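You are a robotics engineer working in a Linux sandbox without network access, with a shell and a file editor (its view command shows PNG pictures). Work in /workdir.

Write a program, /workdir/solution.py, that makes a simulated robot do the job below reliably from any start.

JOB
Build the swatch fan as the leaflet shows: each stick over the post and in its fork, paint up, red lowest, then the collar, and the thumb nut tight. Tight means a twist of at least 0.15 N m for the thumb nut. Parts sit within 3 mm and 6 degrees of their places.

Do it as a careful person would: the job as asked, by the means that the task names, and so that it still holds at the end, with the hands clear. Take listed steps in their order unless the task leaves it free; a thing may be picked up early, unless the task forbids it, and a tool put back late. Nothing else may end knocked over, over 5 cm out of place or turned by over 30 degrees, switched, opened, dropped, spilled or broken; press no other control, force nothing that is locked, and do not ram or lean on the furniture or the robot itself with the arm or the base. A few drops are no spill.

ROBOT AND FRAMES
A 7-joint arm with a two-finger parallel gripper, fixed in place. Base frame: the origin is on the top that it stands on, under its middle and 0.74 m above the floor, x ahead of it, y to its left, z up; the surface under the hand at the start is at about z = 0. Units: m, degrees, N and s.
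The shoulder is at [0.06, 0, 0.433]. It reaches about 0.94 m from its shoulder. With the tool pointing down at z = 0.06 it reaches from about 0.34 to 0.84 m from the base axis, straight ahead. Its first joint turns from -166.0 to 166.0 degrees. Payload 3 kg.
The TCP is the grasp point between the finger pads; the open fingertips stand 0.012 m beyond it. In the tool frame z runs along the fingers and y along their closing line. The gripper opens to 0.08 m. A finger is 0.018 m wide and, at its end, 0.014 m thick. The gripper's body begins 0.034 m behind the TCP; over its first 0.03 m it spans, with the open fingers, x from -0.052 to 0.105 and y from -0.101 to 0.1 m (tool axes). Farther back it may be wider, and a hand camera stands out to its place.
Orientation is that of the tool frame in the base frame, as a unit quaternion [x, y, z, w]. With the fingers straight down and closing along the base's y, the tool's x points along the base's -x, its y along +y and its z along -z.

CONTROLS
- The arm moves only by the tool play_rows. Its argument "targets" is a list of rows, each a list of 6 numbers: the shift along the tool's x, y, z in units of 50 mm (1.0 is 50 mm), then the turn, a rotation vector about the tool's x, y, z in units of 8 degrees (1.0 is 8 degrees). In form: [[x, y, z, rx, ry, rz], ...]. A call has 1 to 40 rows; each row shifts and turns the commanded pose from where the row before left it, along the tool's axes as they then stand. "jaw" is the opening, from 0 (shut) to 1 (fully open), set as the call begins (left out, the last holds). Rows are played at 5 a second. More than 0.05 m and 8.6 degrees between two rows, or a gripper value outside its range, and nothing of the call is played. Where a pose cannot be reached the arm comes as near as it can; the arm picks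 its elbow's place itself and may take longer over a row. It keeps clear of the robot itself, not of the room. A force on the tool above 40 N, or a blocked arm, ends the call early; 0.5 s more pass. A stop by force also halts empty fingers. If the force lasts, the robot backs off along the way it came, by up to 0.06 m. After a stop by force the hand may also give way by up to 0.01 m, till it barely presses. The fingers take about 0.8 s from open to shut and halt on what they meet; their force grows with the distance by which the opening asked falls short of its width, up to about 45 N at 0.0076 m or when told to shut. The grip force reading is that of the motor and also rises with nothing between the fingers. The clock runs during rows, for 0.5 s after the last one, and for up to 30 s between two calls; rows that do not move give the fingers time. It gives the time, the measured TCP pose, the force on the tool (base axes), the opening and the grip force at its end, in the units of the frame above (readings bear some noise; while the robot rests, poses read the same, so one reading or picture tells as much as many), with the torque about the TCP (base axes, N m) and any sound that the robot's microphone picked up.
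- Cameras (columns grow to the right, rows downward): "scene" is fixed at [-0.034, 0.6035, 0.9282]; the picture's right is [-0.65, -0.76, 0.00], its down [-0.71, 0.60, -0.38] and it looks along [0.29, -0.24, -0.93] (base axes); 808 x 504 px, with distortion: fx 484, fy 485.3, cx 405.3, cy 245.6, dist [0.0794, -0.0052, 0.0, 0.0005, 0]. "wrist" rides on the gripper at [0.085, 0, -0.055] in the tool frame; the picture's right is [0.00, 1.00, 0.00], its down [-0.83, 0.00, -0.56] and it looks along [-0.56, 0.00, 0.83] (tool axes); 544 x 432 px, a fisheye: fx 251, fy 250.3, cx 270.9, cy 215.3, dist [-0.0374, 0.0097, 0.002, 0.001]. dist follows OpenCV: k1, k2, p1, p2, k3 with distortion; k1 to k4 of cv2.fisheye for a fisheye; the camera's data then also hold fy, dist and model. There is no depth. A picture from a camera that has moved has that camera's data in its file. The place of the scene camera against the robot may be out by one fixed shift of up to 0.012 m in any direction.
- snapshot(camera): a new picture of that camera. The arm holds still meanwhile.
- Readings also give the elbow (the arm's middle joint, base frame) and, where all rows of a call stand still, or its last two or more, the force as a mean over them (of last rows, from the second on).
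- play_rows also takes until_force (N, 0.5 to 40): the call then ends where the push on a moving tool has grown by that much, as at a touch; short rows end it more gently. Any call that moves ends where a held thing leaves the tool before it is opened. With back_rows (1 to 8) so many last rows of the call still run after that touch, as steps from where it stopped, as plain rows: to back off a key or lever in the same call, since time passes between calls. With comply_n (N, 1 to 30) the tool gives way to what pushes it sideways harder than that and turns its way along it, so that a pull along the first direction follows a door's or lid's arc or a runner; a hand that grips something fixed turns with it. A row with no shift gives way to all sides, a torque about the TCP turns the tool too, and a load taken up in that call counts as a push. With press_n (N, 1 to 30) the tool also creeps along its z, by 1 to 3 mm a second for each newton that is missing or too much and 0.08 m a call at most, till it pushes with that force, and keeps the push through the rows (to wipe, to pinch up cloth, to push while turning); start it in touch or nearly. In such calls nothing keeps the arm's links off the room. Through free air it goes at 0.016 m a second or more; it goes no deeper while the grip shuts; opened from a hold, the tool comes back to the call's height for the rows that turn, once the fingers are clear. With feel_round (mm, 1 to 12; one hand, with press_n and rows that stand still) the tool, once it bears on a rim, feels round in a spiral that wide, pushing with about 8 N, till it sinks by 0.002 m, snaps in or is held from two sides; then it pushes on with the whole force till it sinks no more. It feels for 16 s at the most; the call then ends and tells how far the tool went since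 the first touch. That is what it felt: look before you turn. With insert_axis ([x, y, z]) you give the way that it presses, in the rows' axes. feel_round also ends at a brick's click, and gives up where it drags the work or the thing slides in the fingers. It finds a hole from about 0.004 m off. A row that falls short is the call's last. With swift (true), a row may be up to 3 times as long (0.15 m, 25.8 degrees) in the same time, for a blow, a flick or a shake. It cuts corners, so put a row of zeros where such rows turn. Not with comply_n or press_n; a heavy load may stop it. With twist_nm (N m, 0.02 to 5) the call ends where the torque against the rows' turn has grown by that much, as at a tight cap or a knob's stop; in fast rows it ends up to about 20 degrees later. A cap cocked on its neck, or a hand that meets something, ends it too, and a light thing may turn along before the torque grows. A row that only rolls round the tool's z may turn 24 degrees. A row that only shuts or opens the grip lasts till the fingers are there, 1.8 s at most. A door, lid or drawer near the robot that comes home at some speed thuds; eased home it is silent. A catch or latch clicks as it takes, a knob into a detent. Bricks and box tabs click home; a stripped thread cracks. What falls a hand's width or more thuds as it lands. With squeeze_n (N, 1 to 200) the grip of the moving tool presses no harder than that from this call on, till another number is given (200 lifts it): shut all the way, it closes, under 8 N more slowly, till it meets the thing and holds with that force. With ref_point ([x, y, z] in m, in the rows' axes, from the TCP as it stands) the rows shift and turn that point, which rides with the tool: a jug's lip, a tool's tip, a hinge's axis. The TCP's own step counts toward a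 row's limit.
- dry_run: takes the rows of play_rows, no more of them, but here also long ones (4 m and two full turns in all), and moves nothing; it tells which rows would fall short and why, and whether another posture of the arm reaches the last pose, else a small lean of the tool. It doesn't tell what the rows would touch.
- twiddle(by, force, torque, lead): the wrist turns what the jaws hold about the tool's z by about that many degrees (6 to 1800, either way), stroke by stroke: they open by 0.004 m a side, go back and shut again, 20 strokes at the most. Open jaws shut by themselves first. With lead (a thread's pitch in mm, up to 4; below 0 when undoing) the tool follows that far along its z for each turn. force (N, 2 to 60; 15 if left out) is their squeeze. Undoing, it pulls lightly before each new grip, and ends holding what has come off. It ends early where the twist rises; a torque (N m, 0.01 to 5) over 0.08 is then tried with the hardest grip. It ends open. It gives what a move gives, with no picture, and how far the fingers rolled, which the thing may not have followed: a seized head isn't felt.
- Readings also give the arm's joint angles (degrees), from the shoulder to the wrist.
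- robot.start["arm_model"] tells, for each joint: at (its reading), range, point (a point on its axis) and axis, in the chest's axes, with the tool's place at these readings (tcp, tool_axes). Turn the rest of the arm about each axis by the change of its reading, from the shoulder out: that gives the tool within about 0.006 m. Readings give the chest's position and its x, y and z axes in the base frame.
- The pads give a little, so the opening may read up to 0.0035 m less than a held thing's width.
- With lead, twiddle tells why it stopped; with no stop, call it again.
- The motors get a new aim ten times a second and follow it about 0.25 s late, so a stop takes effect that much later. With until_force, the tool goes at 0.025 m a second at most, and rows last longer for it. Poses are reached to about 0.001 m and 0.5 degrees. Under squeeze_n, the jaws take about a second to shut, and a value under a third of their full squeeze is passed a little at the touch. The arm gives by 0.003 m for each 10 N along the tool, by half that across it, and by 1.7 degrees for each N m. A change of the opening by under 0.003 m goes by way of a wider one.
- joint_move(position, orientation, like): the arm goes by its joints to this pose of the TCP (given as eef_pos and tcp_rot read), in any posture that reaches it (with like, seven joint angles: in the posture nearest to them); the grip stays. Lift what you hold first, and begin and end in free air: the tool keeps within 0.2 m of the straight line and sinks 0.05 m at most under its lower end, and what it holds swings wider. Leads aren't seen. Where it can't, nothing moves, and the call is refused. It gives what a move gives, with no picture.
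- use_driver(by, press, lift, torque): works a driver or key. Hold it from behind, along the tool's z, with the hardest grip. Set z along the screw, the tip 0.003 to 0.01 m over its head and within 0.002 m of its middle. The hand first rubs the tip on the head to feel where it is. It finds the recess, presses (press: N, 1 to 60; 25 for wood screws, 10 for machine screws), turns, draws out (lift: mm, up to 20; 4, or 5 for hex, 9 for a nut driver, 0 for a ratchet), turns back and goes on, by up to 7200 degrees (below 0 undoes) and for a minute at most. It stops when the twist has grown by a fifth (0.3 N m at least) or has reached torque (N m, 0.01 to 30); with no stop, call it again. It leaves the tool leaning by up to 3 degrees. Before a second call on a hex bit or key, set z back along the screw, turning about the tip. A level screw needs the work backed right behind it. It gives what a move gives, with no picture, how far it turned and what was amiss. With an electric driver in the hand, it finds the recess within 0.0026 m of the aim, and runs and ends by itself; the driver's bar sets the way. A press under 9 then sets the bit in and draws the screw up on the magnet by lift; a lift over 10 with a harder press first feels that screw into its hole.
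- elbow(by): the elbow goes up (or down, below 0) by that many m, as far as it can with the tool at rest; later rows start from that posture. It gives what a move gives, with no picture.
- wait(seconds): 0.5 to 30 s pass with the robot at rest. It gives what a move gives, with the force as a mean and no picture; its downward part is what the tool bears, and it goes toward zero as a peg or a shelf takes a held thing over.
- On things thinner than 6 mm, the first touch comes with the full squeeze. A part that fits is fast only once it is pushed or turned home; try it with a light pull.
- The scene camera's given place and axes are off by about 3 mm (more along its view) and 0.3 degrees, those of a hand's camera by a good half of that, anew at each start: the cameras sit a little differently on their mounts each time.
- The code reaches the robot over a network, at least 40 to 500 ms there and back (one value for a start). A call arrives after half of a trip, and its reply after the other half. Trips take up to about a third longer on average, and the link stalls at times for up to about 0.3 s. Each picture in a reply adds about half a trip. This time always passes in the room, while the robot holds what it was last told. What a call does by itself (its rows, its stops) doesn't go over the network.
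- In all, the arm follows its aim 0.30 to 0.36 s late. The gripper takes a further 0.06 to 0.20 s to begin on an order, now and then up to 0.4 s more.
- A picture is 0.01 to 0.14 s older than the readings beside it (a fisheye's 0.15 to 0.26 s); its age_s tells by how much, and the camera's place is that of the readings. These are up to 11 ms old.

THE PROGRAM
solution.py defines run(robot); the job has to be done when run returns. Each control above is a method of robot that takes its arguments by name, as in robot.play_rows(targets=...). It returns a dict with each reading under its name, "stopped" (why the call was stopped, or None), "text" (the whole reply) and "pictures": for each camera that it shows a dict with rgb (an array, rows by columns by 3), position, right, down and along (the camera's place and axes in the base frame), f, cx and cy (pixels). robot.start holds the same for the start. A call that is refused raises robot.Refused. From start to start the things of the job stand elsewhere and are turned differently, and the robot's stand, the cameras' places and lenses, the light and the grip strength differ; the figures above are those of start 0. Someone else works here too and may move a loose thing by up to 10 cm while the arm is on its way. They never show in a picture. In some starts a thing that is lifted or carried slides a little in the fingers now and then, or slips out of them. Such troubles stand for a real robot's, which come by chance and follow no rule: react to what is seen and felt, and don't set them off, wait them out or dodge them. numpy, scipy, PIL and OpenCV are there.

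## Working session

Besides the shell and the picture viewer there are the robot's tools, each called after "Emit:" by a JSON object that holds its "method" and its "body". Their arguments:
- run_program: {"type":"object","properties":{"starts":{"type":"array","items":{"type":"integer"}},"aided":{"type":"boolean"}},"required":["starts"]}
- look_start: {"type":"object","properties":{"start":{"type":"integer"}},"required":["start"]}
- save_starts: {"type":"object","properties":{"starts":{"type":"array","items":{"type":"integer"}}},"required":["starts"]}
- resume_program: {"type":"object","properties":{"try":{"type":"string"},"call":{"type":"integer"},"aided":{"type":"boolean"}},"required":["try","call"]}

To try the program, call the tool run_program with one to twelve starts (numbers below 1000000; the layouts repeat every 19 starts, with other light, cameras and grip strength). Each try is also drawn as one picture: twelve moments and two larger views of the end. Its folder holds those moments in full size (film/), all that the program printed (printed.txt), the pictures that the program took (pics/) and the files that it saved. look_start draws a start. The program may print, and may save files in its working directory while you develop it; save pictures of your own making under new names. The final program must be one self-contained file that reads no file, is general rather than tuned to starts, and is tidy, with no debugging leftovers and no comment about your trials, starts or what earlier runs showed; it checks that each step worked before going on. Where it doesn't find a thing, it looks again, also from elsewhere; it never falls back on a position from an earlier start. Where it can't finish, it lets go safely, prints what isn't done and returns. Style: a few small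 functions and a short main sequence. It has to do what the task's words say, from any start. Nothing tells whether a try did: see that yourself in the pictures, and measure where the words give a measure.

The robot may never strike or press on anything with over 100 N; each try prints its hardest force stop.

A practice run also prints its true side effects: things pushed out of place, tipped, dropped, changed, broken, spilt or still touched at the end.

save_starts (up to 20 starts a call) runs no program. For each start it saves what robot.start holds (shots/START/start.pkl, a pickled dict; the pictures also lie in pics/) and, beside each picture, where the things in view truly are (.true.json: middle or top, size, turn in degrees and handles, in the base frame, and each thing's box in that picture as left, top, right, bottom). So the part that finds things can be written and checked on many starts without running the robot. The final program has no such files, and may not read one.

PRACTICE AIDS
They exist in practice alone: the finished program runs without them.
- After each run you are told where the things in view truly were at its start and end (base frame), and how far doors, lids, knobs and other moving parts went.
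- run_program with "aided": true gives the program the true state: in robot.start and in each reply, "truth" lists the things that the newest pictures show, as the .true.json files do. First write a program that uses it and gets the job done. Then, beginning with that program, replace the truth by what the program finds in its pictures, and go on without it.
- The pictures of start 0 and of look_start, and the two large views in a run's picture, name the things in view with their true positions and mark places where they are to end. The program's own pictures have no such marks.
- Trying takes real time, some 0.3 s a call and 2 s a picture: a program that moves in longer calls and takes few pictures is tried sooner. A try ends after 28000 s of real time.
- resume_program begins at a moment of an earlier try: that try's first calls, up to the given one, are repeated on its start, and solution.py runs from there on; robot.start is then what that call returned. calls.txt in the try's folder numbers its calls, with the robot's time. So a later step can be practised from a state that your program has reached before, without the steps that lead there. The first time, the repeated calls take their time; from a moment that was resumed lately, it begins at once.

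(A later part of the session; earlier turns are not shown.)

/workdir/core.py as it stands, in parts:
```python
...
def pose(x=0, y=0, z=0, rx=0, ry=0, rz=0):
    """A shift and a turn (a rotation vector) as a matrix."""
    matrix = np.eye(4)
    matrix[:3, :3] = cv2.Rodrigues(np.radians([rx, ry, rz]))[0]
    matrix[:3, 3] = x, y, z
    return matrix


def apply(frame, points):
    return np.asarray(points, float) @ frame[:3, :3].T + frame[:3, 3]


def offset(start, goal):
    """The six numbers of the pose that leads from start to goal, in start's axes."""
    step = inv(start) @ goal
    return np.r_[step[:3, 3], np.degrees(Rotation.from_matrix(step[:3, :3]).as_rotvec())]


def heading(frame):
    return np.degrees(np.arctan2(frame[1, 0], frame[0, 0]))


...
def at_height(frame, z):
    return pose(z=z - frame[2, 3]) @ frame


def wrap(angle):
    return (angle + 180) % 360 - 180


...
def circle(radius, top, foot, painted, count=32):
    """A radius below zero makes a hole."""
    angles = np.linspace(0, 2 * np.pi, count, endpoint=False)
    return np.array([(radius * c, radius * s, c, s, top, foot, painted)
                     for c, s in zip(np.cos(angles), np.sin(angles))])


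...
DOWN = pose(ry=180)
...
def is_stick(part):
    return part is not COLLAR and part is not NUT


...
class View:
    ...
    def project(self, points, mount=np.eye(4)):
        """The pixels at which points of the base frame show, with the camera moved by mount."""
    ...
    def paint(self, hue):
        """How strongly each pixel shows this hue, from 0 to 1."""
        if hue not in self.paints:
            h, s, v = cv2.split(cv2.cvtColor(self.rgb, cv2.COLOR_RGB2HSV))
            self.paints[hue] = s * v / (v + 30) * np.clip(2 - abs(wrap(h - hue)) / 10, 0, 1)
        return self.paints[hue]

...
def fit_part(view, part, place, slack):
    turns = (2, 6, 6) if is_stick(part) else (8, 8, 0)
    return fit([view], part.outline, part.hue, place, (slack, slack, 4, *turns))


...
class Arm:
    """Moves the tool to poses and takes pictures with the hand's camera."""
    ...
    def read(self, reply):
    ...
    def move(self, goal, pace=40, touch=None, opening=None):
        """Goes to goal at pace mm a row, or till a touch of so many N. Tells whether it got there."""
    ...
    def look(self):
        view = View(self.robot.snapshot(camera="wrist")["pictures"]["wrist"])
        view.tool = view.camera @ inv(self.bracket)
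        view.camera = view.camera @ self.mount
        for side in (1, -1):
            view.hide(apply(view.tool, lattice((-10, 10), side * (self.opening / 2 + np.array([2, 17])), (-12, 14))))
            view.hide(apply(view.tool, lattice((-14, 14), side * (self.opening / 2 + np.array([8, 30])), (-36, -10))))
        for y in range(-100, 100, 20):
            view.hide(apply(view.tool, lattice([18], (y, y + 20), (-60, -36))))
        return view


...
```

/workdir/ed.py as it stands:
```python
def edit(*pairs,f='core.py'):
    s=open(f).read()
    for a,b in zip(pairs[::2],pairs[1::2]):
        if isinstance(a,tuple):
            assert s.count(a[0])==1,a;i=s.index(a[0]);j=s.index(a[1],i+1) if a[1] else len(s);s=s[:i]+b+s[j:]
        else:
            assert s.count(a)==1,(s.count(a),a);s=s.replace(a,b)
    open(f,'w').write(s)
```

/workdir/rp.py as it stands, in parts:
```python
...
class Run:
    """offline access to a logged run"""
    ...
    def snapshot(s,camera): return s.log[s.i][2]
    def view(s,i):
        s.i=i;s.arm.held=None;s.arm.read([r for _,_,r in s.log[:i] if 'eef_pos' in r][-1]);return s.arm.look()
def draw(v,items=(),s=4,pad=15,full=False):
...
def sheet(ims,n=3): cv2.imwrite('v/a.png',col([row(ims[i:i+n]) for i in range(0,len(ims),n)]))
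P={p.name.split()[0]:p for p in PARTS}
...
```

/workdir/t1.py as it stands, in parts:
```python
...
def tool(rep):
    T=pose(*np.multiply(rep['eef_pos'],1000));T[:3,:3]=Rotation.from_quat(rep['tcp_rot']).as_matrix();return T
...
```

```bash
cd /workdir; for s in 8 10 3 7 17; do echo == $s; grep -E "collar|nut" -B3 runs/010_start$s/log.txt | grep -E "snapshot|>" | cut -c1-150 | sed 's/pick.find.//; s/snapshot//' | tr -s ' ' | head -14; done; grep -v "changed by as much" runs/010_start*/log.txt | grep -E "force on|SHORT|went|rolled" | cut -c6-260
```

```text
== 8
265 look_over 
 > first_free ('collar', 'place', '[-133.3 100.9 20.8 2. -8.6 0. ]', 'tool', '[-134.1 100.7 34.2 0. -0. 15. ]')
269 pick 
 > first_free ('collar', 'place', '[-133.2 99.5 18.9 3.5 -7.6 0.1]', 'tool', '[-133.9 99.1 32.4 0. -0. 15. ]')
278 look_over 
 > first_free ('collar', 'place', '[-133.4 99.8 21.5 2.2 -13.3 0. ]', 'tool', '[-134.7 99.6 34.9 0. -0. 15. ]')
287 look_over 
 > first_free ('collar', 'place', '[-133.4 99.1 21.8 -4.3 -12.7 0. ]', 'tool', '[-134.7 99.5 35.1 -0. -0. -15. ]')
291 pick 
 > first_free ('collar', 'place', '[-133.4 100.1 20.5 -7.5 -15.9 -0.2]', 'tool', '[-134.9 100.9 33.8 -0. -0. -30. ]')
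301 look_over 
 > first_free ('collar', 'place', '[-133.4 99.8 21.4 -2.6 -11.1 0. ]', 'tool', '[-134.5 100.1 34.8 -0. -0. -15. ]')
310 look_over 
 > first_free ('collar', 'place', '[-133.2 99.8 21.8 -0.2 -14. 0. ]', 'tool', '[-134.5 99.8 35.1 0. -0. 0. ]')
== 10
202 look_over 
 > first_free ('collar', 'place', '[-51.8 122. 10.8 -3.5 1.2 0. ]', 'tool', '[-51.7 122.4 24.3 -0. -0. 0. ]')
206 pick 
 > first_free ('collar', 'place', '[-51.5 122.4 9.3 -0.5 15.4 -0.5]', 'tool', '[-50. 122.4 22.6 -0. -0. 0. ]')
212 pick 
 > in_hand ('collar', '[ 1.6 -0. -13.1 0.5 16.6 -0.6]')
 > first_free ('collar', 'place', '[-51.5 122.4 9.3 -0.5 15.4 -0.5]', 'tool', '[-80.3 -19.8 18.1 -0.6 -16.6 -0.1]')
224 look_over 
 > first_free ('collar', 'place', '[-81.4 -18.9 22.4 -0.7 -10. -0. ]', 'tool', '[-82.4 -18.9 35.8 -0. -0. 0. ]')
233 look_over 
 > first_free ('collar', 'place', '[-84. -19.1 23.2 -1.1 1.9 0. ]', 'tool', '[-83.8 -18.9 36.7 -0. -0. 0. ]')
242 look_over 
 > first_free ('collar', 'place', '[-81.8 -18.7 22.4 -1.1 -14.5 -0. ]', 'tool', '[-83.2 -18.6 35.7 -0. -0. 0. ]')
251 look_over 
== 3
204 look_over 
 > first_free ('collar', 'place', '[-43.5 365.2 7.5 -1.7 -7.2 0. ]', 'tool', '[-44.2 365.3 20.9 0. -0. 0. ]')
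208 pick 
 > first_free ('collar', 'place', '[-43.4 365.2 2.4 0.9 0.1 0.1]', 'tool', '[-43.4 365.1 15.9 0. -0. 0. ]')
214 pick 
 > in_hand ('collar', '[ -0.3 -0.8 -15. 0.6 0.8 -0.1]')
217 put_on_post/hover 
 > in_hand ('collar', '[ -0.1 -0.9 -15.4 0.6 2.3 -0.1]')
225 install 
 > is_seated ('collar', np.True_)
228 look_over 
 > first_free ('thumb nut', 'place', '[-105.4 84.3 24.5 0.6 -4. 0. ]', 'tool', '[-105.9 84.3 40.4 0. -0. 0. ]')
232 pick 
 > first_free ('thumb nut', 'place', '[-105.5 84.8 11.5 -3.5 -1.7 -0.1]', 'tool', '[-105.8 85.3 27.4 0. -0. 0. ]')
== 7
200 look_over 
 > first_free ('collar', 'place', '[ -95.9 -148.5 10. 5.4 -0.3 -0. ]', 'tool', '[ -96. -149. 23.5 -0. -0. 0. ]')
204 pick 
 > first_free ('collar', 'place', '[ -96.2 -148.9 8.7 4.1 -1. -0. ]', 'tool', '[ -96.3 -149.3 22.2 -0. -0. 0. ]')
210 pick 
 > in_hand ('collar', '[ -1.4 -0.2 -13.3 2. -1.8 -0. ]')
213 put_on_post/hover 
 > in_hand ('collar', '[ -0.8 -0.5 -14.1 1.5 1. -0. ]')
221 install 
 > is_seated ('collar', np.True_)
239 look_over 
 > first_free ('thumb nut', 'place', '[-173.3 31.5 7.2 -0.6 -7.2 -0. ]', 'tool', '[-174.3 31.6 23.2 -0. -0. 0. ]')
251 look_over 
 > first_free ('thumb nut', 'place', '[-215. 63.5 5.3 -0.5 -7. 0. ]', 'tool', '[-215.9 63.6 21.3 -0. -0. 0. ]')
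== 17
199 look_over 
 > first_free ('collar', 'place', '[ 103.4 -191.3 21.7 -1.6 10.1 0. ]', 'tool', '[ 104.4 -191.1 35.2 -0. -0. 0. ]')
203 pick 
 > first_free ('collar', 'place', '[ 103.1 -190.7 18. -3.2 18.1 0. ]', 'tool', '[ 104.8 -190.4 31.3 0. -0. 15. ]')
208 pick 
 > first_free ('collar', 'place', '[ 103.5 -191.5 17.7 -1. 19.5 -0.4]', 'tool', '[ 105.3 -191.4 30.9 -0. -0. 0. ]')
251 look_over 
 > first_free ('collar', 'place', '[ 103.5 -191.1 21.9 -0.7 13. 0. ]', 'tool', '[ 104.8 -191.1 35.3 -0. -0. 0. ]')
255 pick 
 > first_free ('collar', 'place', '[ 103. -191. 18.3 0.8 18.4 -0.2]', 'tool', '[ 104.7 -191.1 31.5 -0. -0. 0. ]')
264 look_over 
 > first_free ('collar', 'place', '[ 102.9 -191.1 23. 0.9 7.1 0. ]', 'tool', '[ 103.6 -191.2 36.4 -0. -0. 0. ]')
268 pick 
 > first_free ('collar', 'place', '[ 102.7 -190.8 18.3 -2.3 17.8 0.3]', 'tool', '[ 104.4 -190.5 31.6 -0. -0. 0. ]')
010_start0/log.txt:34 put_on_post play 5 {'press_n': 3, 'feel_round': 2.5} t=71 [287.8 488.2  43.9] F [-0.8, -1.1, -1.0] w 10.8 stopped in row 5: it sank and bears again, or is held from two sides;   the tool went since the first touch=[0.0003, 0.0019, -0
010_start0/log.txt:58 put_on_post play 5 {'press_n': 3, 'feel_round': 2.5} t=121 [295.5 470.   50.9] F [0.3, -0.1, 1.0] w 11.0 stopped in row 5: it sank and bears again, or is held from two sides;   the tool went since the first touch=[-0.0008, -0.0007, -
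010_start0/log.txt:127 put_on_post play 5 {'press_n': 3, 'feel_round': 2.5} t=246 [319.8 430.9  57.9] F [0.3, 0.6, 1.5] w 10.3 stopped in row 5: it sank and bears again, or is held from two sides;   the tool went since the first touch=[0.0019, 0.0005, -0.
010_start0/log.txt:150 put_on_post play 5 {'press_n': 3, 'feel_round': 2.5} t=304 [305.9 419.   60. ] F [0.5, 0.3, 1.1] w 10.6 stopped in row 5: it sank and bears again, or is held from two sides;   the tool went since the first touch=[-0.0012, -0.0007, -
010_start0/log.txt:173 put_on_post play 5 {'press_n': 3, 'feel_round': 2.5} t=345 [295.9 409.2  63. ] F [0.6, -1.5, 0.7] w 10.6 stopped in row 5: it sank and bears again, or is held from two sides;   the tool went since the first touch=[-0.0001, -0.001, -
010_start0/log.txt:196 put_on_post play 5 {'press_n': 3, 'feel_round': 2.5} t=388 [285.  401.2  65.2] F [-0.1, 0.3, 1.1] w 10.8 stopped in row 5: it sank and bears again, or is held from two sides;   the tool went since the first touch=[-0.0004, -0.0019, 
010_start10/log.txt:32 put_on_post play 5 {'press_n': 3, 'feel_round': 2.5} t=57 [609.1 137.7  45.4] F [-1.4, -0.3, 0.7] w 10.8 stopped in row 5: it sank and bears again, or is held from two sides;   the tool went since the first touch=[-0.0003, -0.0002, 
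010_start10/log.txt:55 put_on_post play 5 {'press_n': 3, 'feel_round': 2.5} t=94 [612.2 123.1  50.8] F [0.5, -0.4, 0.9] w 10.6 stopped in row 5: it sank and bears again, or is held from two sides;   the tool went since the first touch=[-0.0003, -0.0006, -
010_start10/log.txt:78 put_on_post play 5 {'press_n': 3, 'feel_round': 2.5} t=129 [612.  109.2  53.2] F [0.0, -0.2, 0.3] w 10.8 stopped in row 5: it sank and bears again, or is held from two sides;   the tool went since the first touch=[-0.0006, -0.0004, 
010_start10/log.txt:167 put_on_post play 5 {'press_n': 3, 'feel_round': 2.5} t=273 [569.   81.   62.6] F [0.1, 0.1, 1.0] w 11.0 stopped in row 5: it sank and bears again, or is held from two sides;   the tool went since the first touch=[-0.0004, -0.0004, 
010_start17/log.txt:98 put_on_post play 5 {'press_n': 3, 'feel_round': 2.5} t=169 [568.8 133.5  55.6] F [0.8, -0.6, 0.7] w 11.1 stopped in row 5: it sank and bears again, or is held from two sides;   the tool went since the first touch=[0.0015, 0.0, -0.02
010_start17/log.txt:143 put_on_post play 5 {'press_n': 3, 'feel_round': 2.5} t=244 [548.4 117.6  60.6] F [-0.6, 1.0, -0.1] w 10.9 stopped in row 5: it sank and bears again, or is held from two sides;   the tool went since the first touch=[0.0017, -0.0007,
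010_start17/log.txt:166 put_on_post play 5 {'press_n': 3, 'feel_round': 2.5} t=280 [533.4 115.8  62.6] F [-0.4, -0.4, 1.1] w 11.0 stopped in row 5: it sank and bears again, or is held from two sides;   the tool went since the first touch=[0.0007, -0.0007,
010_start17/log.txt:189 put_on_post play 5 {'press_n': 3, 'feel_round': 2.5} t=319 [521.  120.   65.1] F [-0.3, 0.1, 0.9] w 10.5 stopped in row 5: it sank and bears again, or is held from two sides;   the tool went since the first touch=[0.001, 0.0001, 0.
010_start3/log.txt:76 put_on_post play 5 {'press_n': 3, 'feel_round': 2.5} t=137 [ 410.7 -304.5   53.1] F [1.2, -1.3, 0.1] w 11.2 stopped in row 5: it sank and bears again, or is held from two sides;   the tool went since the first touch=[-0.0008, 0.001, 
010_start3/log.txt:99 put_on_post play 5 {'press_n': 3, 'feel_round': 2.5} t=176 [ 397.1 -309.7   55.7] F [0.2, 0.3, 0.3] w 11.0 stopped in row 5: it sank and bears again, or is held from two sides;   the tool went since the first touch=[-0.0008, 0.001, -
010_start3/log.txt:122 put_on_post play 5 {'press_n': 3, 'feel_round': 2.5} t=214 [ 383.1 -312.    57.8] F [-0.4, 0.6, 0.1] w 11.0 stopped in row 5: it sank and bears again, or is held from two sides;   the tool went since the first touch=[-0.0001, 0.0, -
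010_start3/log.txt:145 put_on_post play 5 {'press_n': 3, 'feel_round': 2.5} t=252 [ 369.5 -305.4   60.1] F [-0.2, -0.8, 0.6] w 10.9 stopped in row 5: it sank and bears again, or is held from two sides;   the tool went since the first touch=[-0.0013, 0.001
010_start3/log.txt:168 put_on_post play 5 {'press_n': 3, 'feel_round': 2.5} t=288 [ 358.6 -296.5   63. ] F [-0.4, -0.6, 0.7] w 11.0 stopped in row 5: it sank and bears again, or is held from two sides;   the tool went since the first touch=[-0.001, 0.0003
010_start3/log.txt:191 put_on_post play 5 {'press_n': 3, 'feel_round': 2.5} t=324 [ 352.3 -284.4   65.1] F [-1.1, 0.3, 0.9] w 11.0 stopped in row 5: it sank and bears again, or is held from two sides;   the tool went since the first touch=[0.0001, 0.0007,
010_start3/log.txt:220 put_on_post play 5 {'press_n': 3, 'feel_round': 2.5} t=370 [ 389.5 -270.    71.6] F [0.5, -0.5, 0.0] w 19.4 stopped in row 5: it sank and bears again, or is held from two sides;   the tool went since the first touch=[-0.0007, 0.0005
010_start3/log.txt:344 put_on_post play 5 {'press_n': 3, 'feel_round': 2.5} t=539 [ 388.9 -265.7   86.5] F [-1.2, -0.7, -0.6] w 24.8 stopped in row 5: it sank and bears again, or is held from two sides;   the tool went since the first touch=[-0.0011, 0.00
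010_start3/log.txt:345 tighten twid 0 {'by': 1800, 'force': 15, 'torque': 0.25, 'lead': 1.0} t=604 [ 389.9 -268.2   83. ] F [-0.1, -0.6, 0.3] w 39.5   fingers rolled=1000.0
010_start3/log.txt:346 tighten twid 0 {'by': 1800, 'force': 15, 'torque': 0.25, 'lead': 1.0} t=649 [ 388.9 -269.1   82.2] F [0.3, -0.1, 0.6] w 38.9 the twist at the wrist rose to the torque asked for  fingers rolled=230.0
010_start7/log.txt:76 put_on_post play 5 {'press_n': 3, 'feel_round': 2.5} t=138 [611.9 109.   53.2] F [-0.9, -0.2, 0.3] w 10.7 stopped in row 5: it sank and bears again, or is held from two sides;   the tool went since the first touch=[-0.0007, 0.0006, -
010_start7/log.txt:187 put_on_post play 5 {'press_n': 3, 'feel_round': 2.5} t=337 [555.9  83.9  65.4] F [0.4, -0.5, 0.9] w 10.5 stopped in row 5: it sank and bears again, or is held from two sides;   the tool went since the first touch=[0.0002, 0.001, 0.0
010_start7/log.txt:216 put_on_post play 5 {'press_n': 3, 'feel_round': 2.5} t=383 [572.3 119.8  71.1] F [0.4, 0.6, 1.3] w 19.6 stopped in row 5: it sank and bears again, or is held from two sides;   the tool went since the first touch=[-0.0004, 0.001, -0.
010_start7/log.txt:267 put_on_post play 5 {'press_n': 3, 'feel_round': 2.5} t=467 [570.9 119.9  83.2] F [5.0, 2.4, -0.8] w 24.7   the tool went since the first touch=[-0.0013, -0.0006, 0.0004]
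010_start7/log.txt:268 tighten twid 0 {'by': 1800, 'force': 15, 'torque': 0.25, 'lead': 1.0} t=534 [569.8 120.   81.5] F [-0.5, 0.1, 0.6] w 39.0   fingers rolled=980.0
010_start7/log.txt:269 tighten twid 0 {'by': 1800, 'force': 15, 'torque': 0.25, 'lead': 1.0} t=582 [569.8 120.   81.4] F [0.7, -0.2, 0.3] w 40.0 the twist at the wrist rose to the torque asked for  fingers rolled=280.0
010_start8/log.txt:32 put_on_post play 5 {'press_n': 3, 'feel_round': 2.5} t=59 [333.8 527.6  43.4] F [-1.1, 0.3, 0.4] w 10.9 stopped in row 5: it sank and bears again, or is held from two sides;   the tool went since the first touch=[-0.0006, 0.0, -0.031
010_start8/log.txt:55 put_on_post play 5 {'press_n': 3, 'feel_round': 2.5} t=100 [345.3 520.7  51. ] F [-0.5, -1.0, 1.3] w 11.0 stopped in row 5: it sank and bears again, or is held from two sides;   the tool went since the first touch=[-0.0015, -0.0009, 
010_start8/log.txt:78 put_on_post play 5 {'press_n': 3, 'feel_round': 2.5} t=136 [353.8 510.3  53.1] F [0.0, -0.5, 0.9] w 11.2 stopped in row 5: it sank and bears again, or is held from two sides;   the tool went since the first touch=[-0.0002, -0.0004, -
010_start8/log.txt:123 put_on_post play 5 {'press_n': 3, 'feel_round': 2.5} t=206 [359.1 497.1  55.6] F [0.0, 0.5, 1.0] w 10.6 stopped in row 5: it sank and bears again, or is held from two sides;   the tool went since the first touch=[-0.0008, -0.0001, -
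010_start8/log.txt:195 put_on_post/lay_down play 3 {'jaw': 0.25} t=308 [287.8 695.1  30.3] F [0.8, 0.6, -0.1] w 23.7 stopped in row 2: the force on the tool passed its limit at 40 N (the  
010_start8/log.txt:217 put_on_post play 5 {'press_n': 3, 'feel_round': 2.5} t=352 [345.8 458.9  62.8] F [0.1, 1.0, 0.9] w 10.9 stopped in row 5: it sank and bears again, or is held from two sides;   the tool went since the first touch=[0.001, -0.0001, 0.0
010_start8/log.txt:240 put_on_post play 5 {'press_n': 3, 'feel_round': 2.5} t=386 [332.9 453.4  65.4] F [0.1, 0.0, 0.3] w 11.1 stopped in row 5: it sank and bears again, or is held from two sides;   the tool went since the first touch=[0.0004, 0.0003, -0.
```

```bash
cd /workdir && awk '/^177 /,/^197 /' runs/010_start8/log.txt | cut -c1-170 | grep -v dry_run | sed 's/put_on_post.//'; grep -E "first_free|in_hand" runs/010_start8/log.txt | grep green| tr -s ' '; cat > t6.py <<'E'
from rp import *
ims=[]
for n,cases in (('8',((265,'collar',191,594),(269,'collar',191,594))),('17',((199,'collar',480,-55),(203,'collar',480,-55))),('3',((204,'collar',756,-227),(228,'thumb',476,-168),(232,'thumb',476,-168))),('10',((206,'collar',619,242),(212,'collar',0,0))),('7',((213,'collar',0,0),(239,'thumb',476,265),(221,'collar',1,0)))):
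    r=Run('010_start'+n)
    for i,p,x,y in cases:
        v=r.view(i);c=v.project((x,y,10) if y else (572,120,55) if x else apply(v.tool,(0,0,9))).astype(int)+45
        cut=lambda im:cv2.resize(np.pad(im,((45,45),(45,45),(0,0)))[c[1]-40:c[1]+40,c[0]-40:c[0]+40][::-1,::-1,::-1],None,fx=3.5,fy=3.5,interpolation=cv2.INTER_CUBIC)
        ims.append(np.vstack([cut(np.clip(255*(v.rgb/255)**.6,0,255).astype(np.uint8)),cut(np.uint8(v.paint(P[p].hue)[...,None]*[255,255,255]))]))
sheet(ims,6)
E
python3 t6.py
```

```text
177 pick play 5  t=284 [301.1 737.5  55.3] F [0.6, -0.1, 0.5] w 21.7  
178 pick snapshot 
   > first_free ('purple stick', 'place', '[-55.7 243.   18.7   0.1  -0.   -0.1]', 'tool', '[-33.7 242.9  27.9   0.1  -0.   -0.1]')
180 pick play 5  t=287 [300.2 738.1  91.6] F [0.6, 0.2, 0.4] w 21.7  
181 pick play 3 {'jaw': 0.28} t=288 [286.9 738.1  91.4] F [0.4, -0.3, 0.0] w 21.7  
182 pick play 5  t=290 [286.  737.2  58.5] F [-0.3, -0.1, -0.5] w 21.7  
183 pick snapshot 
   > first_free ('purple stick', 'place', '[-55.8 242.8  18.8   0.2   0.2  -0.1]', 'tool', '[-33.7 242.7  27.9   0.2   0.2  -0.1]')
185 pick play 4  t=292 [286.  738.2  48.3] F [0.5, -0.2, 0.1] w 21.7  
186 pick play 11 {'until_force': 3} t=295 [286.6 738.1  30.2] F [0.8, -0.8, 0.1] w 21.8 stopped in row 9: the force on the tool changed by as much as was aske 
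187 pick play 3 {'jaw': 0.0} t=296 [286.6 738.   30.2] F [-0.2, 0.4, 1.0] w 10.5  
188 pick play 6  t=298 [287.1 738.   60.9] F [-0.8, 0.0, 0.3] w 10.5  
189 pick snapshot 
   > in_hand ('purple stick', '[-22.3   0.9 -11.6   0.2  -1.2  -0.3]')
   > first_free ('purple stick', 'place', '[-55.8 242.8  18.8   0.2   0.2  -0.1]', 'tool', '[-32.5 200.2  29.2  -0.2   1.2   0.3]')
191 lay_down play 5  t=300 [285.  738.   91.9] F [-0.5, 0.5, 0.2] w 10.5  
192 lay_down play 4  t=302 [287.5 697.1  91.2] F [0.6, -0.3, -0.2] w 10.5  
193 lay_down play 6  t=304 [287.3 694.1  44.4] F [0.7, 0.5, -0.3] w 10.5  
194 lay_down play 12 {'until_force': 3} t=307 [287.8 695.1  30.3] F [0.0, 0.5, 0.5] w 10.5 stopped in row 9: the force on the tool changed by as much as was a
195 lay_down play 3 {'jaw': 0.25} t=308 [287.8 695.1  30.3] F [0.8, 0.6, -0.1] w 23.7 stopped in row 2: the force on the tool passed its limit at 40 N (the  
196 lay_down play 6  t=310 [288.6 696.3  60.5] F [0.2, -0.1, -0.3] w 23.7  
197 let_go play 3 {'jaw': 0.4} t=311 [288.6 696.2  60.5] F [-0.2, 0.2, 0.7] w 31.4  
 > first_free ('green stick', 'place', '[-55.7 290.5 16.7 0.1 -0.4 -0.5]', 'tool', '[-16.5 288. 24.6 18.1 -6.4 -0.4]')
 > first_free ('green stick', 'place', '[-55.1 289.2 17.9 -0.4 -0.7 -0.4]', 'tool', '[-15.9 286.9 26. 17.6 -6.7 -0.3]')
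 > in_hand ('green stick', '[-40.9 0.5 -3.2 -17.9 6. 0.9]')
 > first_free ('green stick', 'place', '[-55.1 289.2 17.9 -0.4 -0.7 -0.4]', 'tool', '[-14.7 198.3 25.1 17.9 -6. -0.9]')
 > first_free ('green stick', 'place', '[-56.1 201.7 16. 0.1 -1.4 0.2]', 'tool', '[-16.3 201.8 26.2 0.1 -1.4 0.2]')
 > first_free ('green stick', 'place', '[-55.7 201.6 19. 0.1 -0.3 0.3]', 'tool', '[-15.7 201.8 28.4 0.1 -0.3 0.3]')
 > in_hand ('green stick', '[-39.9 1. -9.3 0.2 0.1 -0.2]')
 > in_hand ('green stick', '[-40.3 1. -8.6 0.3 -0.2 -0.2]')
```

View /workdir/v/a.png

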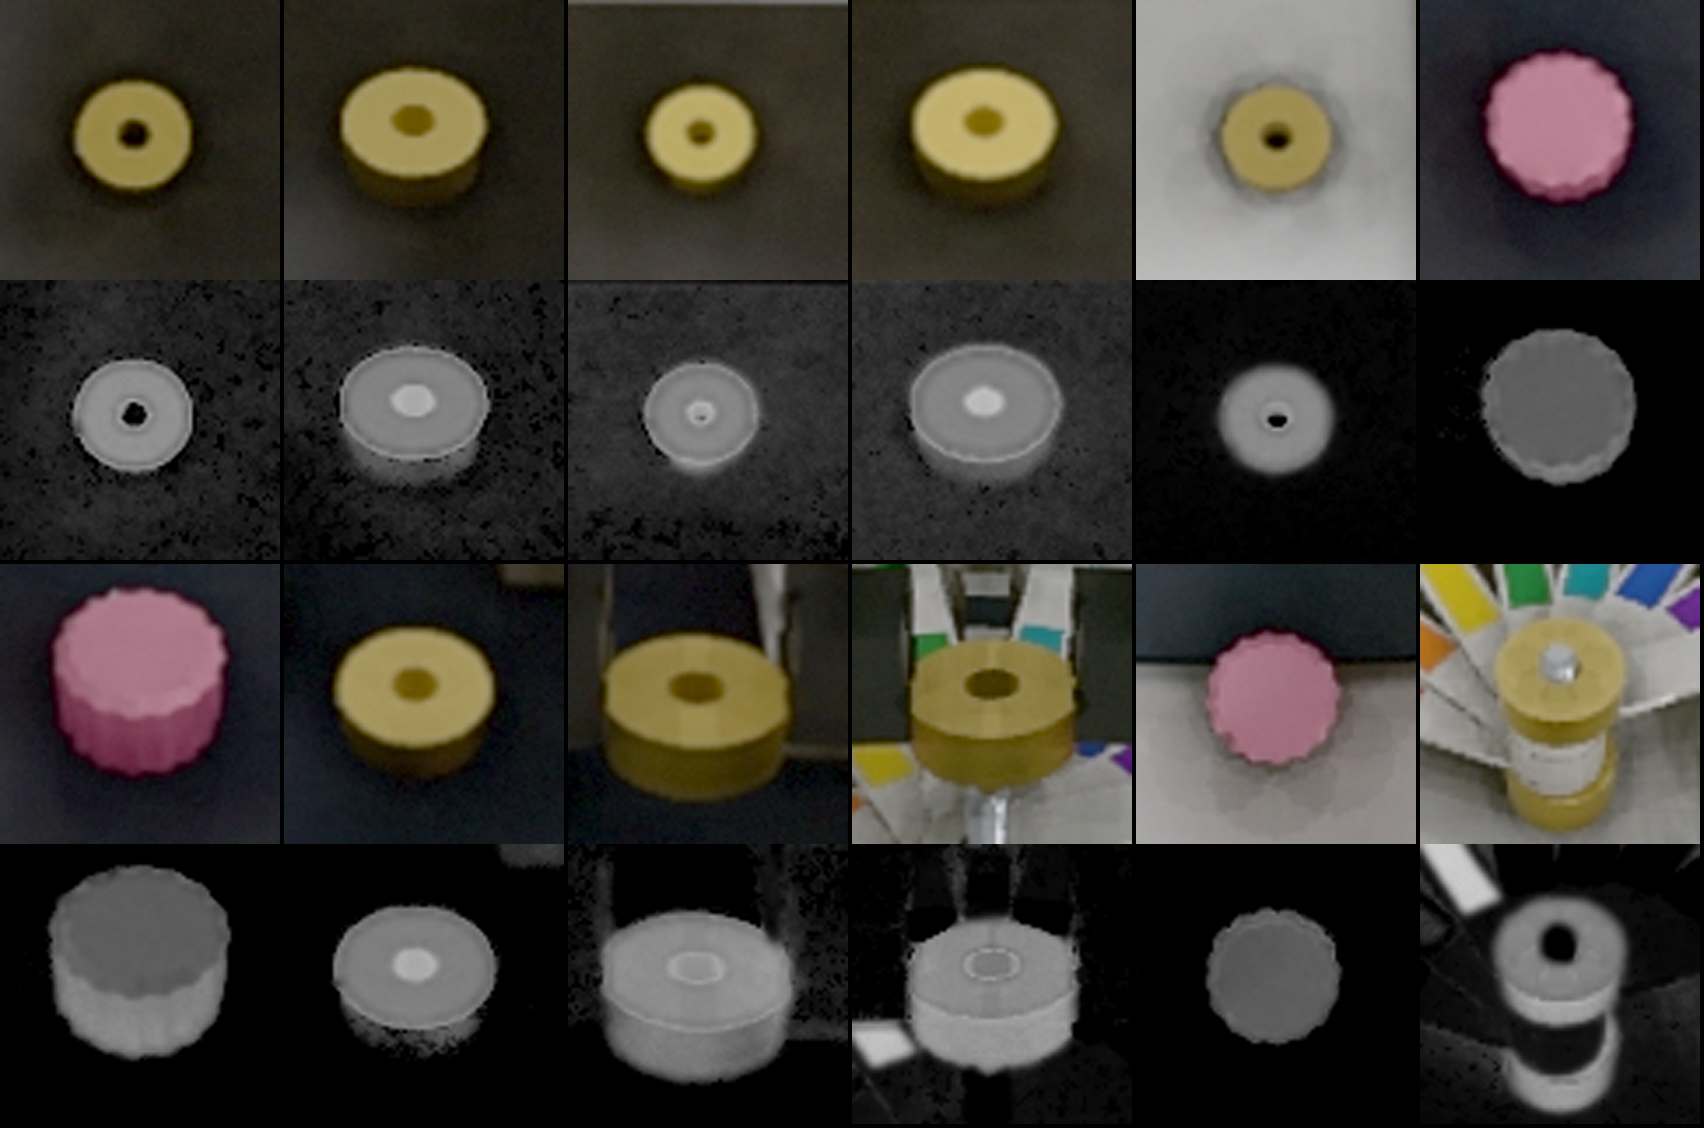

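```bash
cd /workdir && python3 - <<'E'
from ed import edit
edit("s * v / (v + 30) * np.clip(2 - abs(wrap(h - hue)) / 10, 0, 1)","s * v / 150 * np.clip(2 - abs(wrap(h - hue)) / 10, 0, 1)",
'"""How strongly each pixel shows this hue, from 0 to 1."""','"""How strongly each pixel shows this hue: about 1 for bright, pure paint."""',
"pixels) > 0.25)","pixels) > 0.18)",
'''def stand_outline():''','''def disc_outline(radius, height, bore=None):
    rim = circle(radius, np.nan, height, False, 24)
    hole = [circle(-bore, height, height, False, 12)] if bore else []
    return np.vstack([circle(radius, height, 0, True, 48), rim, *hole])


def stand_outline():''',
"circle(11, 8, 0, True, 48)","disc_outline(11, 8, 3.2)","circle(12.8, 17, 0, True, 48)","disc_outline(12.8, 17)")
E
cat > t7.py <<'E'
from rp import *
import re,collections
def cases(names):
    for n in names:
        r=Run(n);L=open(r.dir+'/log.txt').read().split('\n')
        for k,l in enumerate(L):
            if 'snapshot' not in l: continue
            nx=[m for m in L[k+1:k+60] if 'dry_run' not in m][0]
            m=re.match(r"\s+> (\w+) \('(\w+)[^']*', (?:'place', )?'\[([^\]]*)\]",nx)
            if not m: continue
            x=np.array(m[3].split(),float);i=int(l.split()[0]);v=r.view(i);p=P[m[2]]
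            kind='top' if 'look_over' in l else 'pre' if m[1]=='first_free' else 'held' if 'pick' in l else 'hover'
            T=r.bench.board@pose(*x) if m[1]=='first_free' else v.tool@DOWN@pose(*x)
            yield n,i,kind,p,v,T,r
if __name__=='__main__':
  S=collections.defaultdict(list);ims=[];cnt=collections.Counter()
  for n,i,kind,p,v,T,r in cases(['010_start'+s for s in '8 10 0 3 7 17'.split()]):
    if is_stick(p):
        f=fit_part(v,p,T,3);o=offset(r.bench.board,f.frame) if kind in('top','pre') else offset(T,f.frame)
        S[kind].append(np.r_[o,f.support])
    else:
        cnt[n,kind,p.name]+=1
        if cnt[n,kind,p.name]>1: continue
        if kind in('top','pre'):
            e=v.camera[:3,3];c=apply(T,(0,0,p.height));c=e+(c-e)*(6+p.height-e[2])/(c[2]-e[2]);T=pose(c[0],c[1],6,rz=heading(r.bench.board));ref=r.bench.board
        else: ref=v.tool@DOWN;T=ref@pose(z=-p.hold)
        f=fit_part(v,p,T,3);print(n[9:],i,kind,p.name,offset(ref,f.frame)[:5].round(1),round(f.support,2));ims.append(draw(v,[(p.outline,p.hue,f.frame)],3.5,8))
  for k,a in S.items(): a=np.array(a);print(k,np.median(a,0)[[0,2,4,6]],a.std(0)[[0,2,4,6]],a[:,6].min())
  sheet(ims,7)
E
python3 t7.py
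```

```text
8 265 top collar [-128.9   99.6    7.3   -1.9   -9.5] 0.99
8 269 pre collar [-123.3  101.5    2.    -3.4   14.3] 0.65
10 202 top collar [-51.  122.1   8.8  -2.5  -5.6] 1.0
10 206 pre collar [-50.2 122.4   5.8  -0.1  -4. ] 0.73
10 212 held collar [ -1.    1.2 -14.3   0.4  -1.3] 0.95
3 204 top collar [-42.5 365.2   2.7  -0.9  -2.8] 1.0
3 208 pre collar [-43.6 365.2   2.4  -0.   -0.1] 1.0
3 214 held collar [  1.1  -0.9 -16.2  -0.1  -0.5] 0.89
3 217 hover collar [  0.6  -0.9 -15.9   0.4   0.1] 0.86
3 228 top thumb nut [-102.1   85.1   10.2    0.1   -1.1] 0.98
3 232 pre thumb nut [-101.8   85.     6.8   -1.    -2.4] 0.97
3 243 held thumb nut [  1.   -1.6 -19.4  -5.7   3.8] 0.64
3 285 hover thumb nut [  4.   -0.5 -21.1   5.1   1.7] 0.66
7 200 top collar [ -94.6 -148.6    6.9    2.9   -6. ] 0.99
7 204 pre collar [ -94.8 -148.9    6.5    0.1   -2.1] 0.9
7 210 held collar [ -0.2  -0.7 -14.4  -1.4   0.3] 0.97
7 213 hover collar [  0.5  -0.8 -15.1  -1.5   0.7] 0.91
7 239 top thumb nut [-173.2   31.6    7.2   -0.1  -10.7] 0.98
7 255 pre thumb nut [-214.8   63.4    0.3   -0.8   -2.3] 0.81
7 261 held thumb nut [  1.   -0.1 -16.4   6.3  -0.1] 0.77
7 264 hover thumb nut [  2.6  -0.3 -17.8   5.2  -0.6] 0.72
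17 199 top collar [ 111.9 -190.6    6.     1.3   -9.2] 0.79
17 203 pre collar [ 110.7 -190.8    6.7    0.3   -2.6] 0.77
top [-54.26  17.01   0.03   0.97] [2.5  0.56 0.57 0.02] 0.907563025210084
pre [-53.75  18.01  -0.28   0.92] [2.58 0.53 0.24 0.05] 0.6974789915966386
held [-0.09 -0.   -0.12  0.92] [0.17 0.27 0.16 0.1 ] 0.49122807017543857
hover [-0.   -0.12 -0.19  0.77] [0.19 0.28 0.21 0.11] 0.4
```

View /workdir/v/a.png

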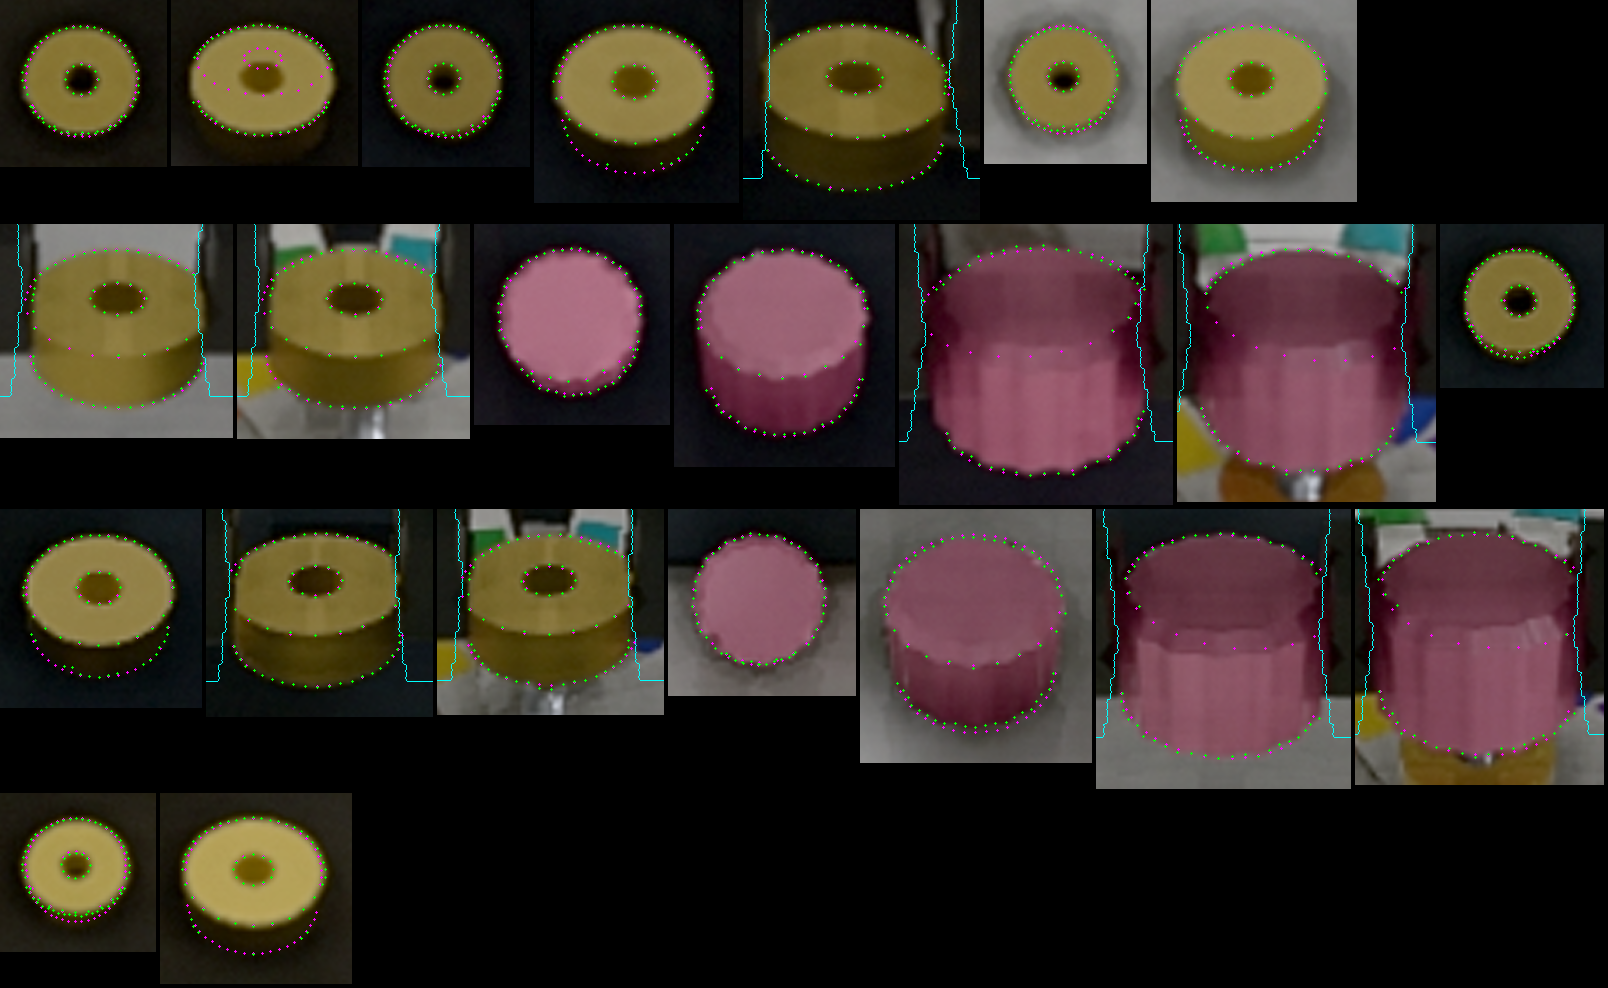

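```bash
cd /workdir && sed -n 262,269p runs/010_start7/calls.txt | cut -c1-150; awk '/^263 /,/^268 /' runs/010_start7/log.txt | cut -c1-150; for s in 8 10 0 3 7 17; do grep in_hand runs/010_start$s/log.txt | python3 -c "
import sys,re,numpy as np
p=None
for l in sys.stdin:
    m=re.search(r\"\('(\w+).*\[(.*)\]\",l);x=np.array(m[2].split(),float)
    if p and p[0]==m[1] and abs(x-p[1]).max()>1 and 'stick' in l: print($s,m[1],p[1],(x-p[1]).round(1))
    p=m[1],x
"; done
cat > x1.py <<'E'

def run(robot):
    np.set_printoptions(suppress=True,linewidth=200,precision=1)
    robot.start.setdefault('pictures',{}).update(robot.snapshot(camera='wrist')['pictures'])
    a=Arm(robot)
    def st(tag,rep=None,look=True):
        T={t['name']:t for t in robot.snapshot(camera='wrist')['truth']} if look else {}
        print(tag,a.tool[:3,3],round(heading(a.tool)),*([rep['contact_force'],(rep['stopped'] or '')[:40]] if rep else []),*[(T[n]['centre'],T[n]['yaw'],T[n]['tilt']) for n in('thumb nut','swatch stand') if n in T])
    st('start');base=a.aim
    for dx in (0,-1,-2,-3,-4,1,2,3,4):
        a.move(at_height(base,88)@pose(dx),pace=3);a.move(at_height(base,78)@pose(dx),pace=1,touch=3);z=a.tool[:3,3].copy()
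        r=a.read(robot.play_rows(targets=[[0]*6]*8,press_n=4,comply_n=1));st(f'{dx} {z}',r,False)
        a.move(at_height(a.aim,88),pace=3)
    a.move(at_height(base,88)@pose(rz=-120),pace=3);a.move(at_height(a.aim,78),pace=1,touch=3)
    for k in range(3):
        r=a.read(robot.play_rows(targets=[[0]*6]*3+[[0,0,0,0,0,1]]*10,press_n=4,comply_n=1));st('turn',r)
        ok=a.move(pose(z=3)@a.aim,pace=.6,touch=3);st(f'pull {ok}',None,False)
        a.move(at_height(a.aim,78),pace=1,touch=3)
E
cat core.py x1.py > solution.py
```

```text
262 443.4 s play_rows
263 445.9 s play_rows
264 446.2 s snapshot
265 448.1 s play_rows
266 449.9 s play_rows
267 467.4 s play_rows
268 534.4 s twiddle
269 582.3 s twiddle
263 put_on_post/hover play 8  t=446 [572.  120.9  91.7] F [-0.3, -0.7, 0.0] w 24.8  
264 put_on_post/hover snapshot 
   > in_hand ('thumb nut', '[  0.9  -0.7 -16.6   1.5   1.7   0.1]')
265 put_on_post play 4  t=448 [571.6 120.6  87.4] F [-0.4, -0.3, 0.7] w 24.8  
266 put_on_post play 12 {'until_force': 3} t=450 [571.9 120.4  82.5] F [-0.8, -0.2, -2.7] w 24.7 stopped in row 5: the force on the tool changed by as
267 put_on_post play 5 {'press_n': 3, 'feel_round': 2.5} t=467 [570.9 119.9  83.2] F [5.0, 2.4, -0.8] w 24.7   the tool went since the first touch=[-0
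268 tighten twid 0 {'by': 1800, 'force': 15, 'torque': 0.25, 'lead': 1.0} t=534 [569.8 120.   81.5] F [-0.5, 0.1, 0.6] w 39.0   fingers rolled=980.0
8 green [-40.9   0.5  -3.2 -17.9   6.    0.9] [ 1.   0.5 -6.1 18.1 -5.9 -1.1]
8 purple [-22.3   0.9 -11.6   0.2  -1.2  -0.3] [-18.   -0.1   4.   -0.1   1.4   0.3]
0 green [-39.2  -0.5  -9.3   0.1   0.2   0.2] [-0.2  0.1  0.8  0.   2.3  0.1]
0 purple [-38.8  -0.5  -8.5   0.1   0.2   0.2] [-0.2  0.1  0.6  0.   1.7 -0.1]
3 purple [-40.6  -0.9  -8.3   0.1   0.1  -0.1] [-0.1  0.1  0.8  0.   2.2 -0.1]
17 green [-37.3   0.7 -11.2   0.1  -1.3   0. ] [-0.6  0.1  1.1  0.1  0.6 -0. ]
```

Emit:
{"method": "resume_program", "body": {"try": "010_start7", "call": 265, "aided": true}}

```text
start 7: the program ran to its end; ended at 551 s after 52 calls; force stops 0; side effects: fan nut is still touched; picture: runs/011_start7/film.png
truly, at the start (base frame, m): red swatch stick middle [0.402, -0.059, 0.021], turned -135.0 degrees; orange swatch stick middle [0.719, 0.258, 0.021], turned -135.0 degrees; yellow swatch stick middle [0.467, 0.006, 0.021], turned -135.0 degrees; green swatch stick middle [0.784, 0.323, 0.021], turned -135.0 degrees; teal swatch stick middle [0.37, -0.091, 0.021], turned -135.0 degrees; blue swatch stick middle [0.687, 0.226, 0.021], turned -135.0 degrees; purple swatch stick middle [0.752, 0.291, 0.021], turned -135.0 degrees; pink swatch stick middle [0.435, -0.026, 0.021], turned -135.0 degrees; gold collar middle [0.404, 0.083, 0.01], turned 151.0 degrees; thumb nut middle [0.476, 0.265, 0.012], turned -151.0 degrees; leaflet middle [0.778, -0.055, 0.133], turned -137.0 degrees; swatch stand middle [0.601, 0.092, 0.037], turned -135.0 degrees; pink towel middle [0.271, -0.241, 0.027],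 its own corners [[0.3, -0.139, 0.003], [0.295, -0.27, 0.003], [0.152, -0.246, 0.006], [0.39, -0.201, 0.003]], 21% lying open; black work board middle [0.569, 0.124, 0.009], turned -135.0 degrees
truly, at the end (base frame, m): red swatch stick middle [0.625, 0.148, 0.038], turned -64.0 degrees; orange swatch stick middle [0.63, 0.127, 0.041], turned -84.0 degrees; yellow swatch stick middle [0.628, 0.106, 0.043], turned -104.0 degrees; green swatch stick middle [0.62, 0.087, 0.046], turned -124.0 degrees; teal swatch stick middle [0.605, 0.072, 0.048], turned -144.0 degrees; blue swatch stick middle [0.586, 0.062, 0.05], turned -164.0 degrees; purple swatch stick middle [0.565, 0.06, 0.053], turned 176.0 degrees; pink swatch stick middle [0.545, 0.065, 0.055], turned 156.0 degrees; gold collar middle [0.57, 0.121, 0.059], turned 161.0 degrees; thumb nut middle [0.57, 0.12, 0.075], turned 148.0 degrees; swatch stand middle [0.598, 0.093, 0.037], turned -134.0 degrees; black work board middle [0.569, 0.124, 0.009], turned -135.0 degrees; leaflet middle [0.778, -0.055, 0.133], turned -137.0 degrees
start [571.7 120.7  87.3] 135 ([0.572, 0.121, 0.081], -114.0, 2) ([0.601, 0.092, 0.037], -135.0, 0)
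0 [572.  120.6  82.6] [572.  120.6  82.6] 135 [0.5, 0.7, 4.7] 
-1 [571.9 119.5  83.3] [571.7 119.4  83.3] 135 [1.8, 2.4, 2.0] 
-2 [572.4 119.6  83.7] [572.2 119.4  83.6] 135 [-0.6, 1.5, 5.6] 
-3 [572.3 119.2  84. ] [572.3 119.2  83.7] 135 [-1.8, 0.6, 5.3] 
-4 [574.4 118.4  83.5] [574.2 118.3  83.5] 135 [-0.1, -0.3, 2.6] 
1 [571.2 121.4  84.2] [571.4 121.4  84.1] 135 [-0.3, -0.2, 5.2] 
2 [570.3 121.5  84.3] [570.4 121.4  84.2] 135 [-1.2, -1.1, 4.4] 
3 [569.3 123.   84.3] [569.3 122.8  84.2] 135 [0.0, 0.8, 4.7] 
4 [569.  123.5  84.2] [569.  123.3  84.1] 135 [-1.0, 0.8, 2.4] 
turn [571.7 120.4  84.1] 175 [-1.0, 0.0, 4.8]  ([0.569, 0.121, 0.077], -64.0, 4) ([0.6, 0.092, 0.037], -135.0, 0)
pull True [570.7 120.1  85.3] 175
turn [571.  120.   83.9] 95 [-1.5, -0.3, 6.7]  ([0.571, 0.123, 0.077], -144.0, 2) ([0.6, 0.092, 0.037], -135.0, 0)
pull True [570.2 120.8  84.9] 95
turn [567.9 119.5  82.8] 27 [-5.3, -0.5, 2.8]  ([0.57, 0.12, 0.075], 148.0, 0) ([0.598, 0.093, 0.037], -134.0, 0)
pull False [567.9 119.5  82.8] 27
```

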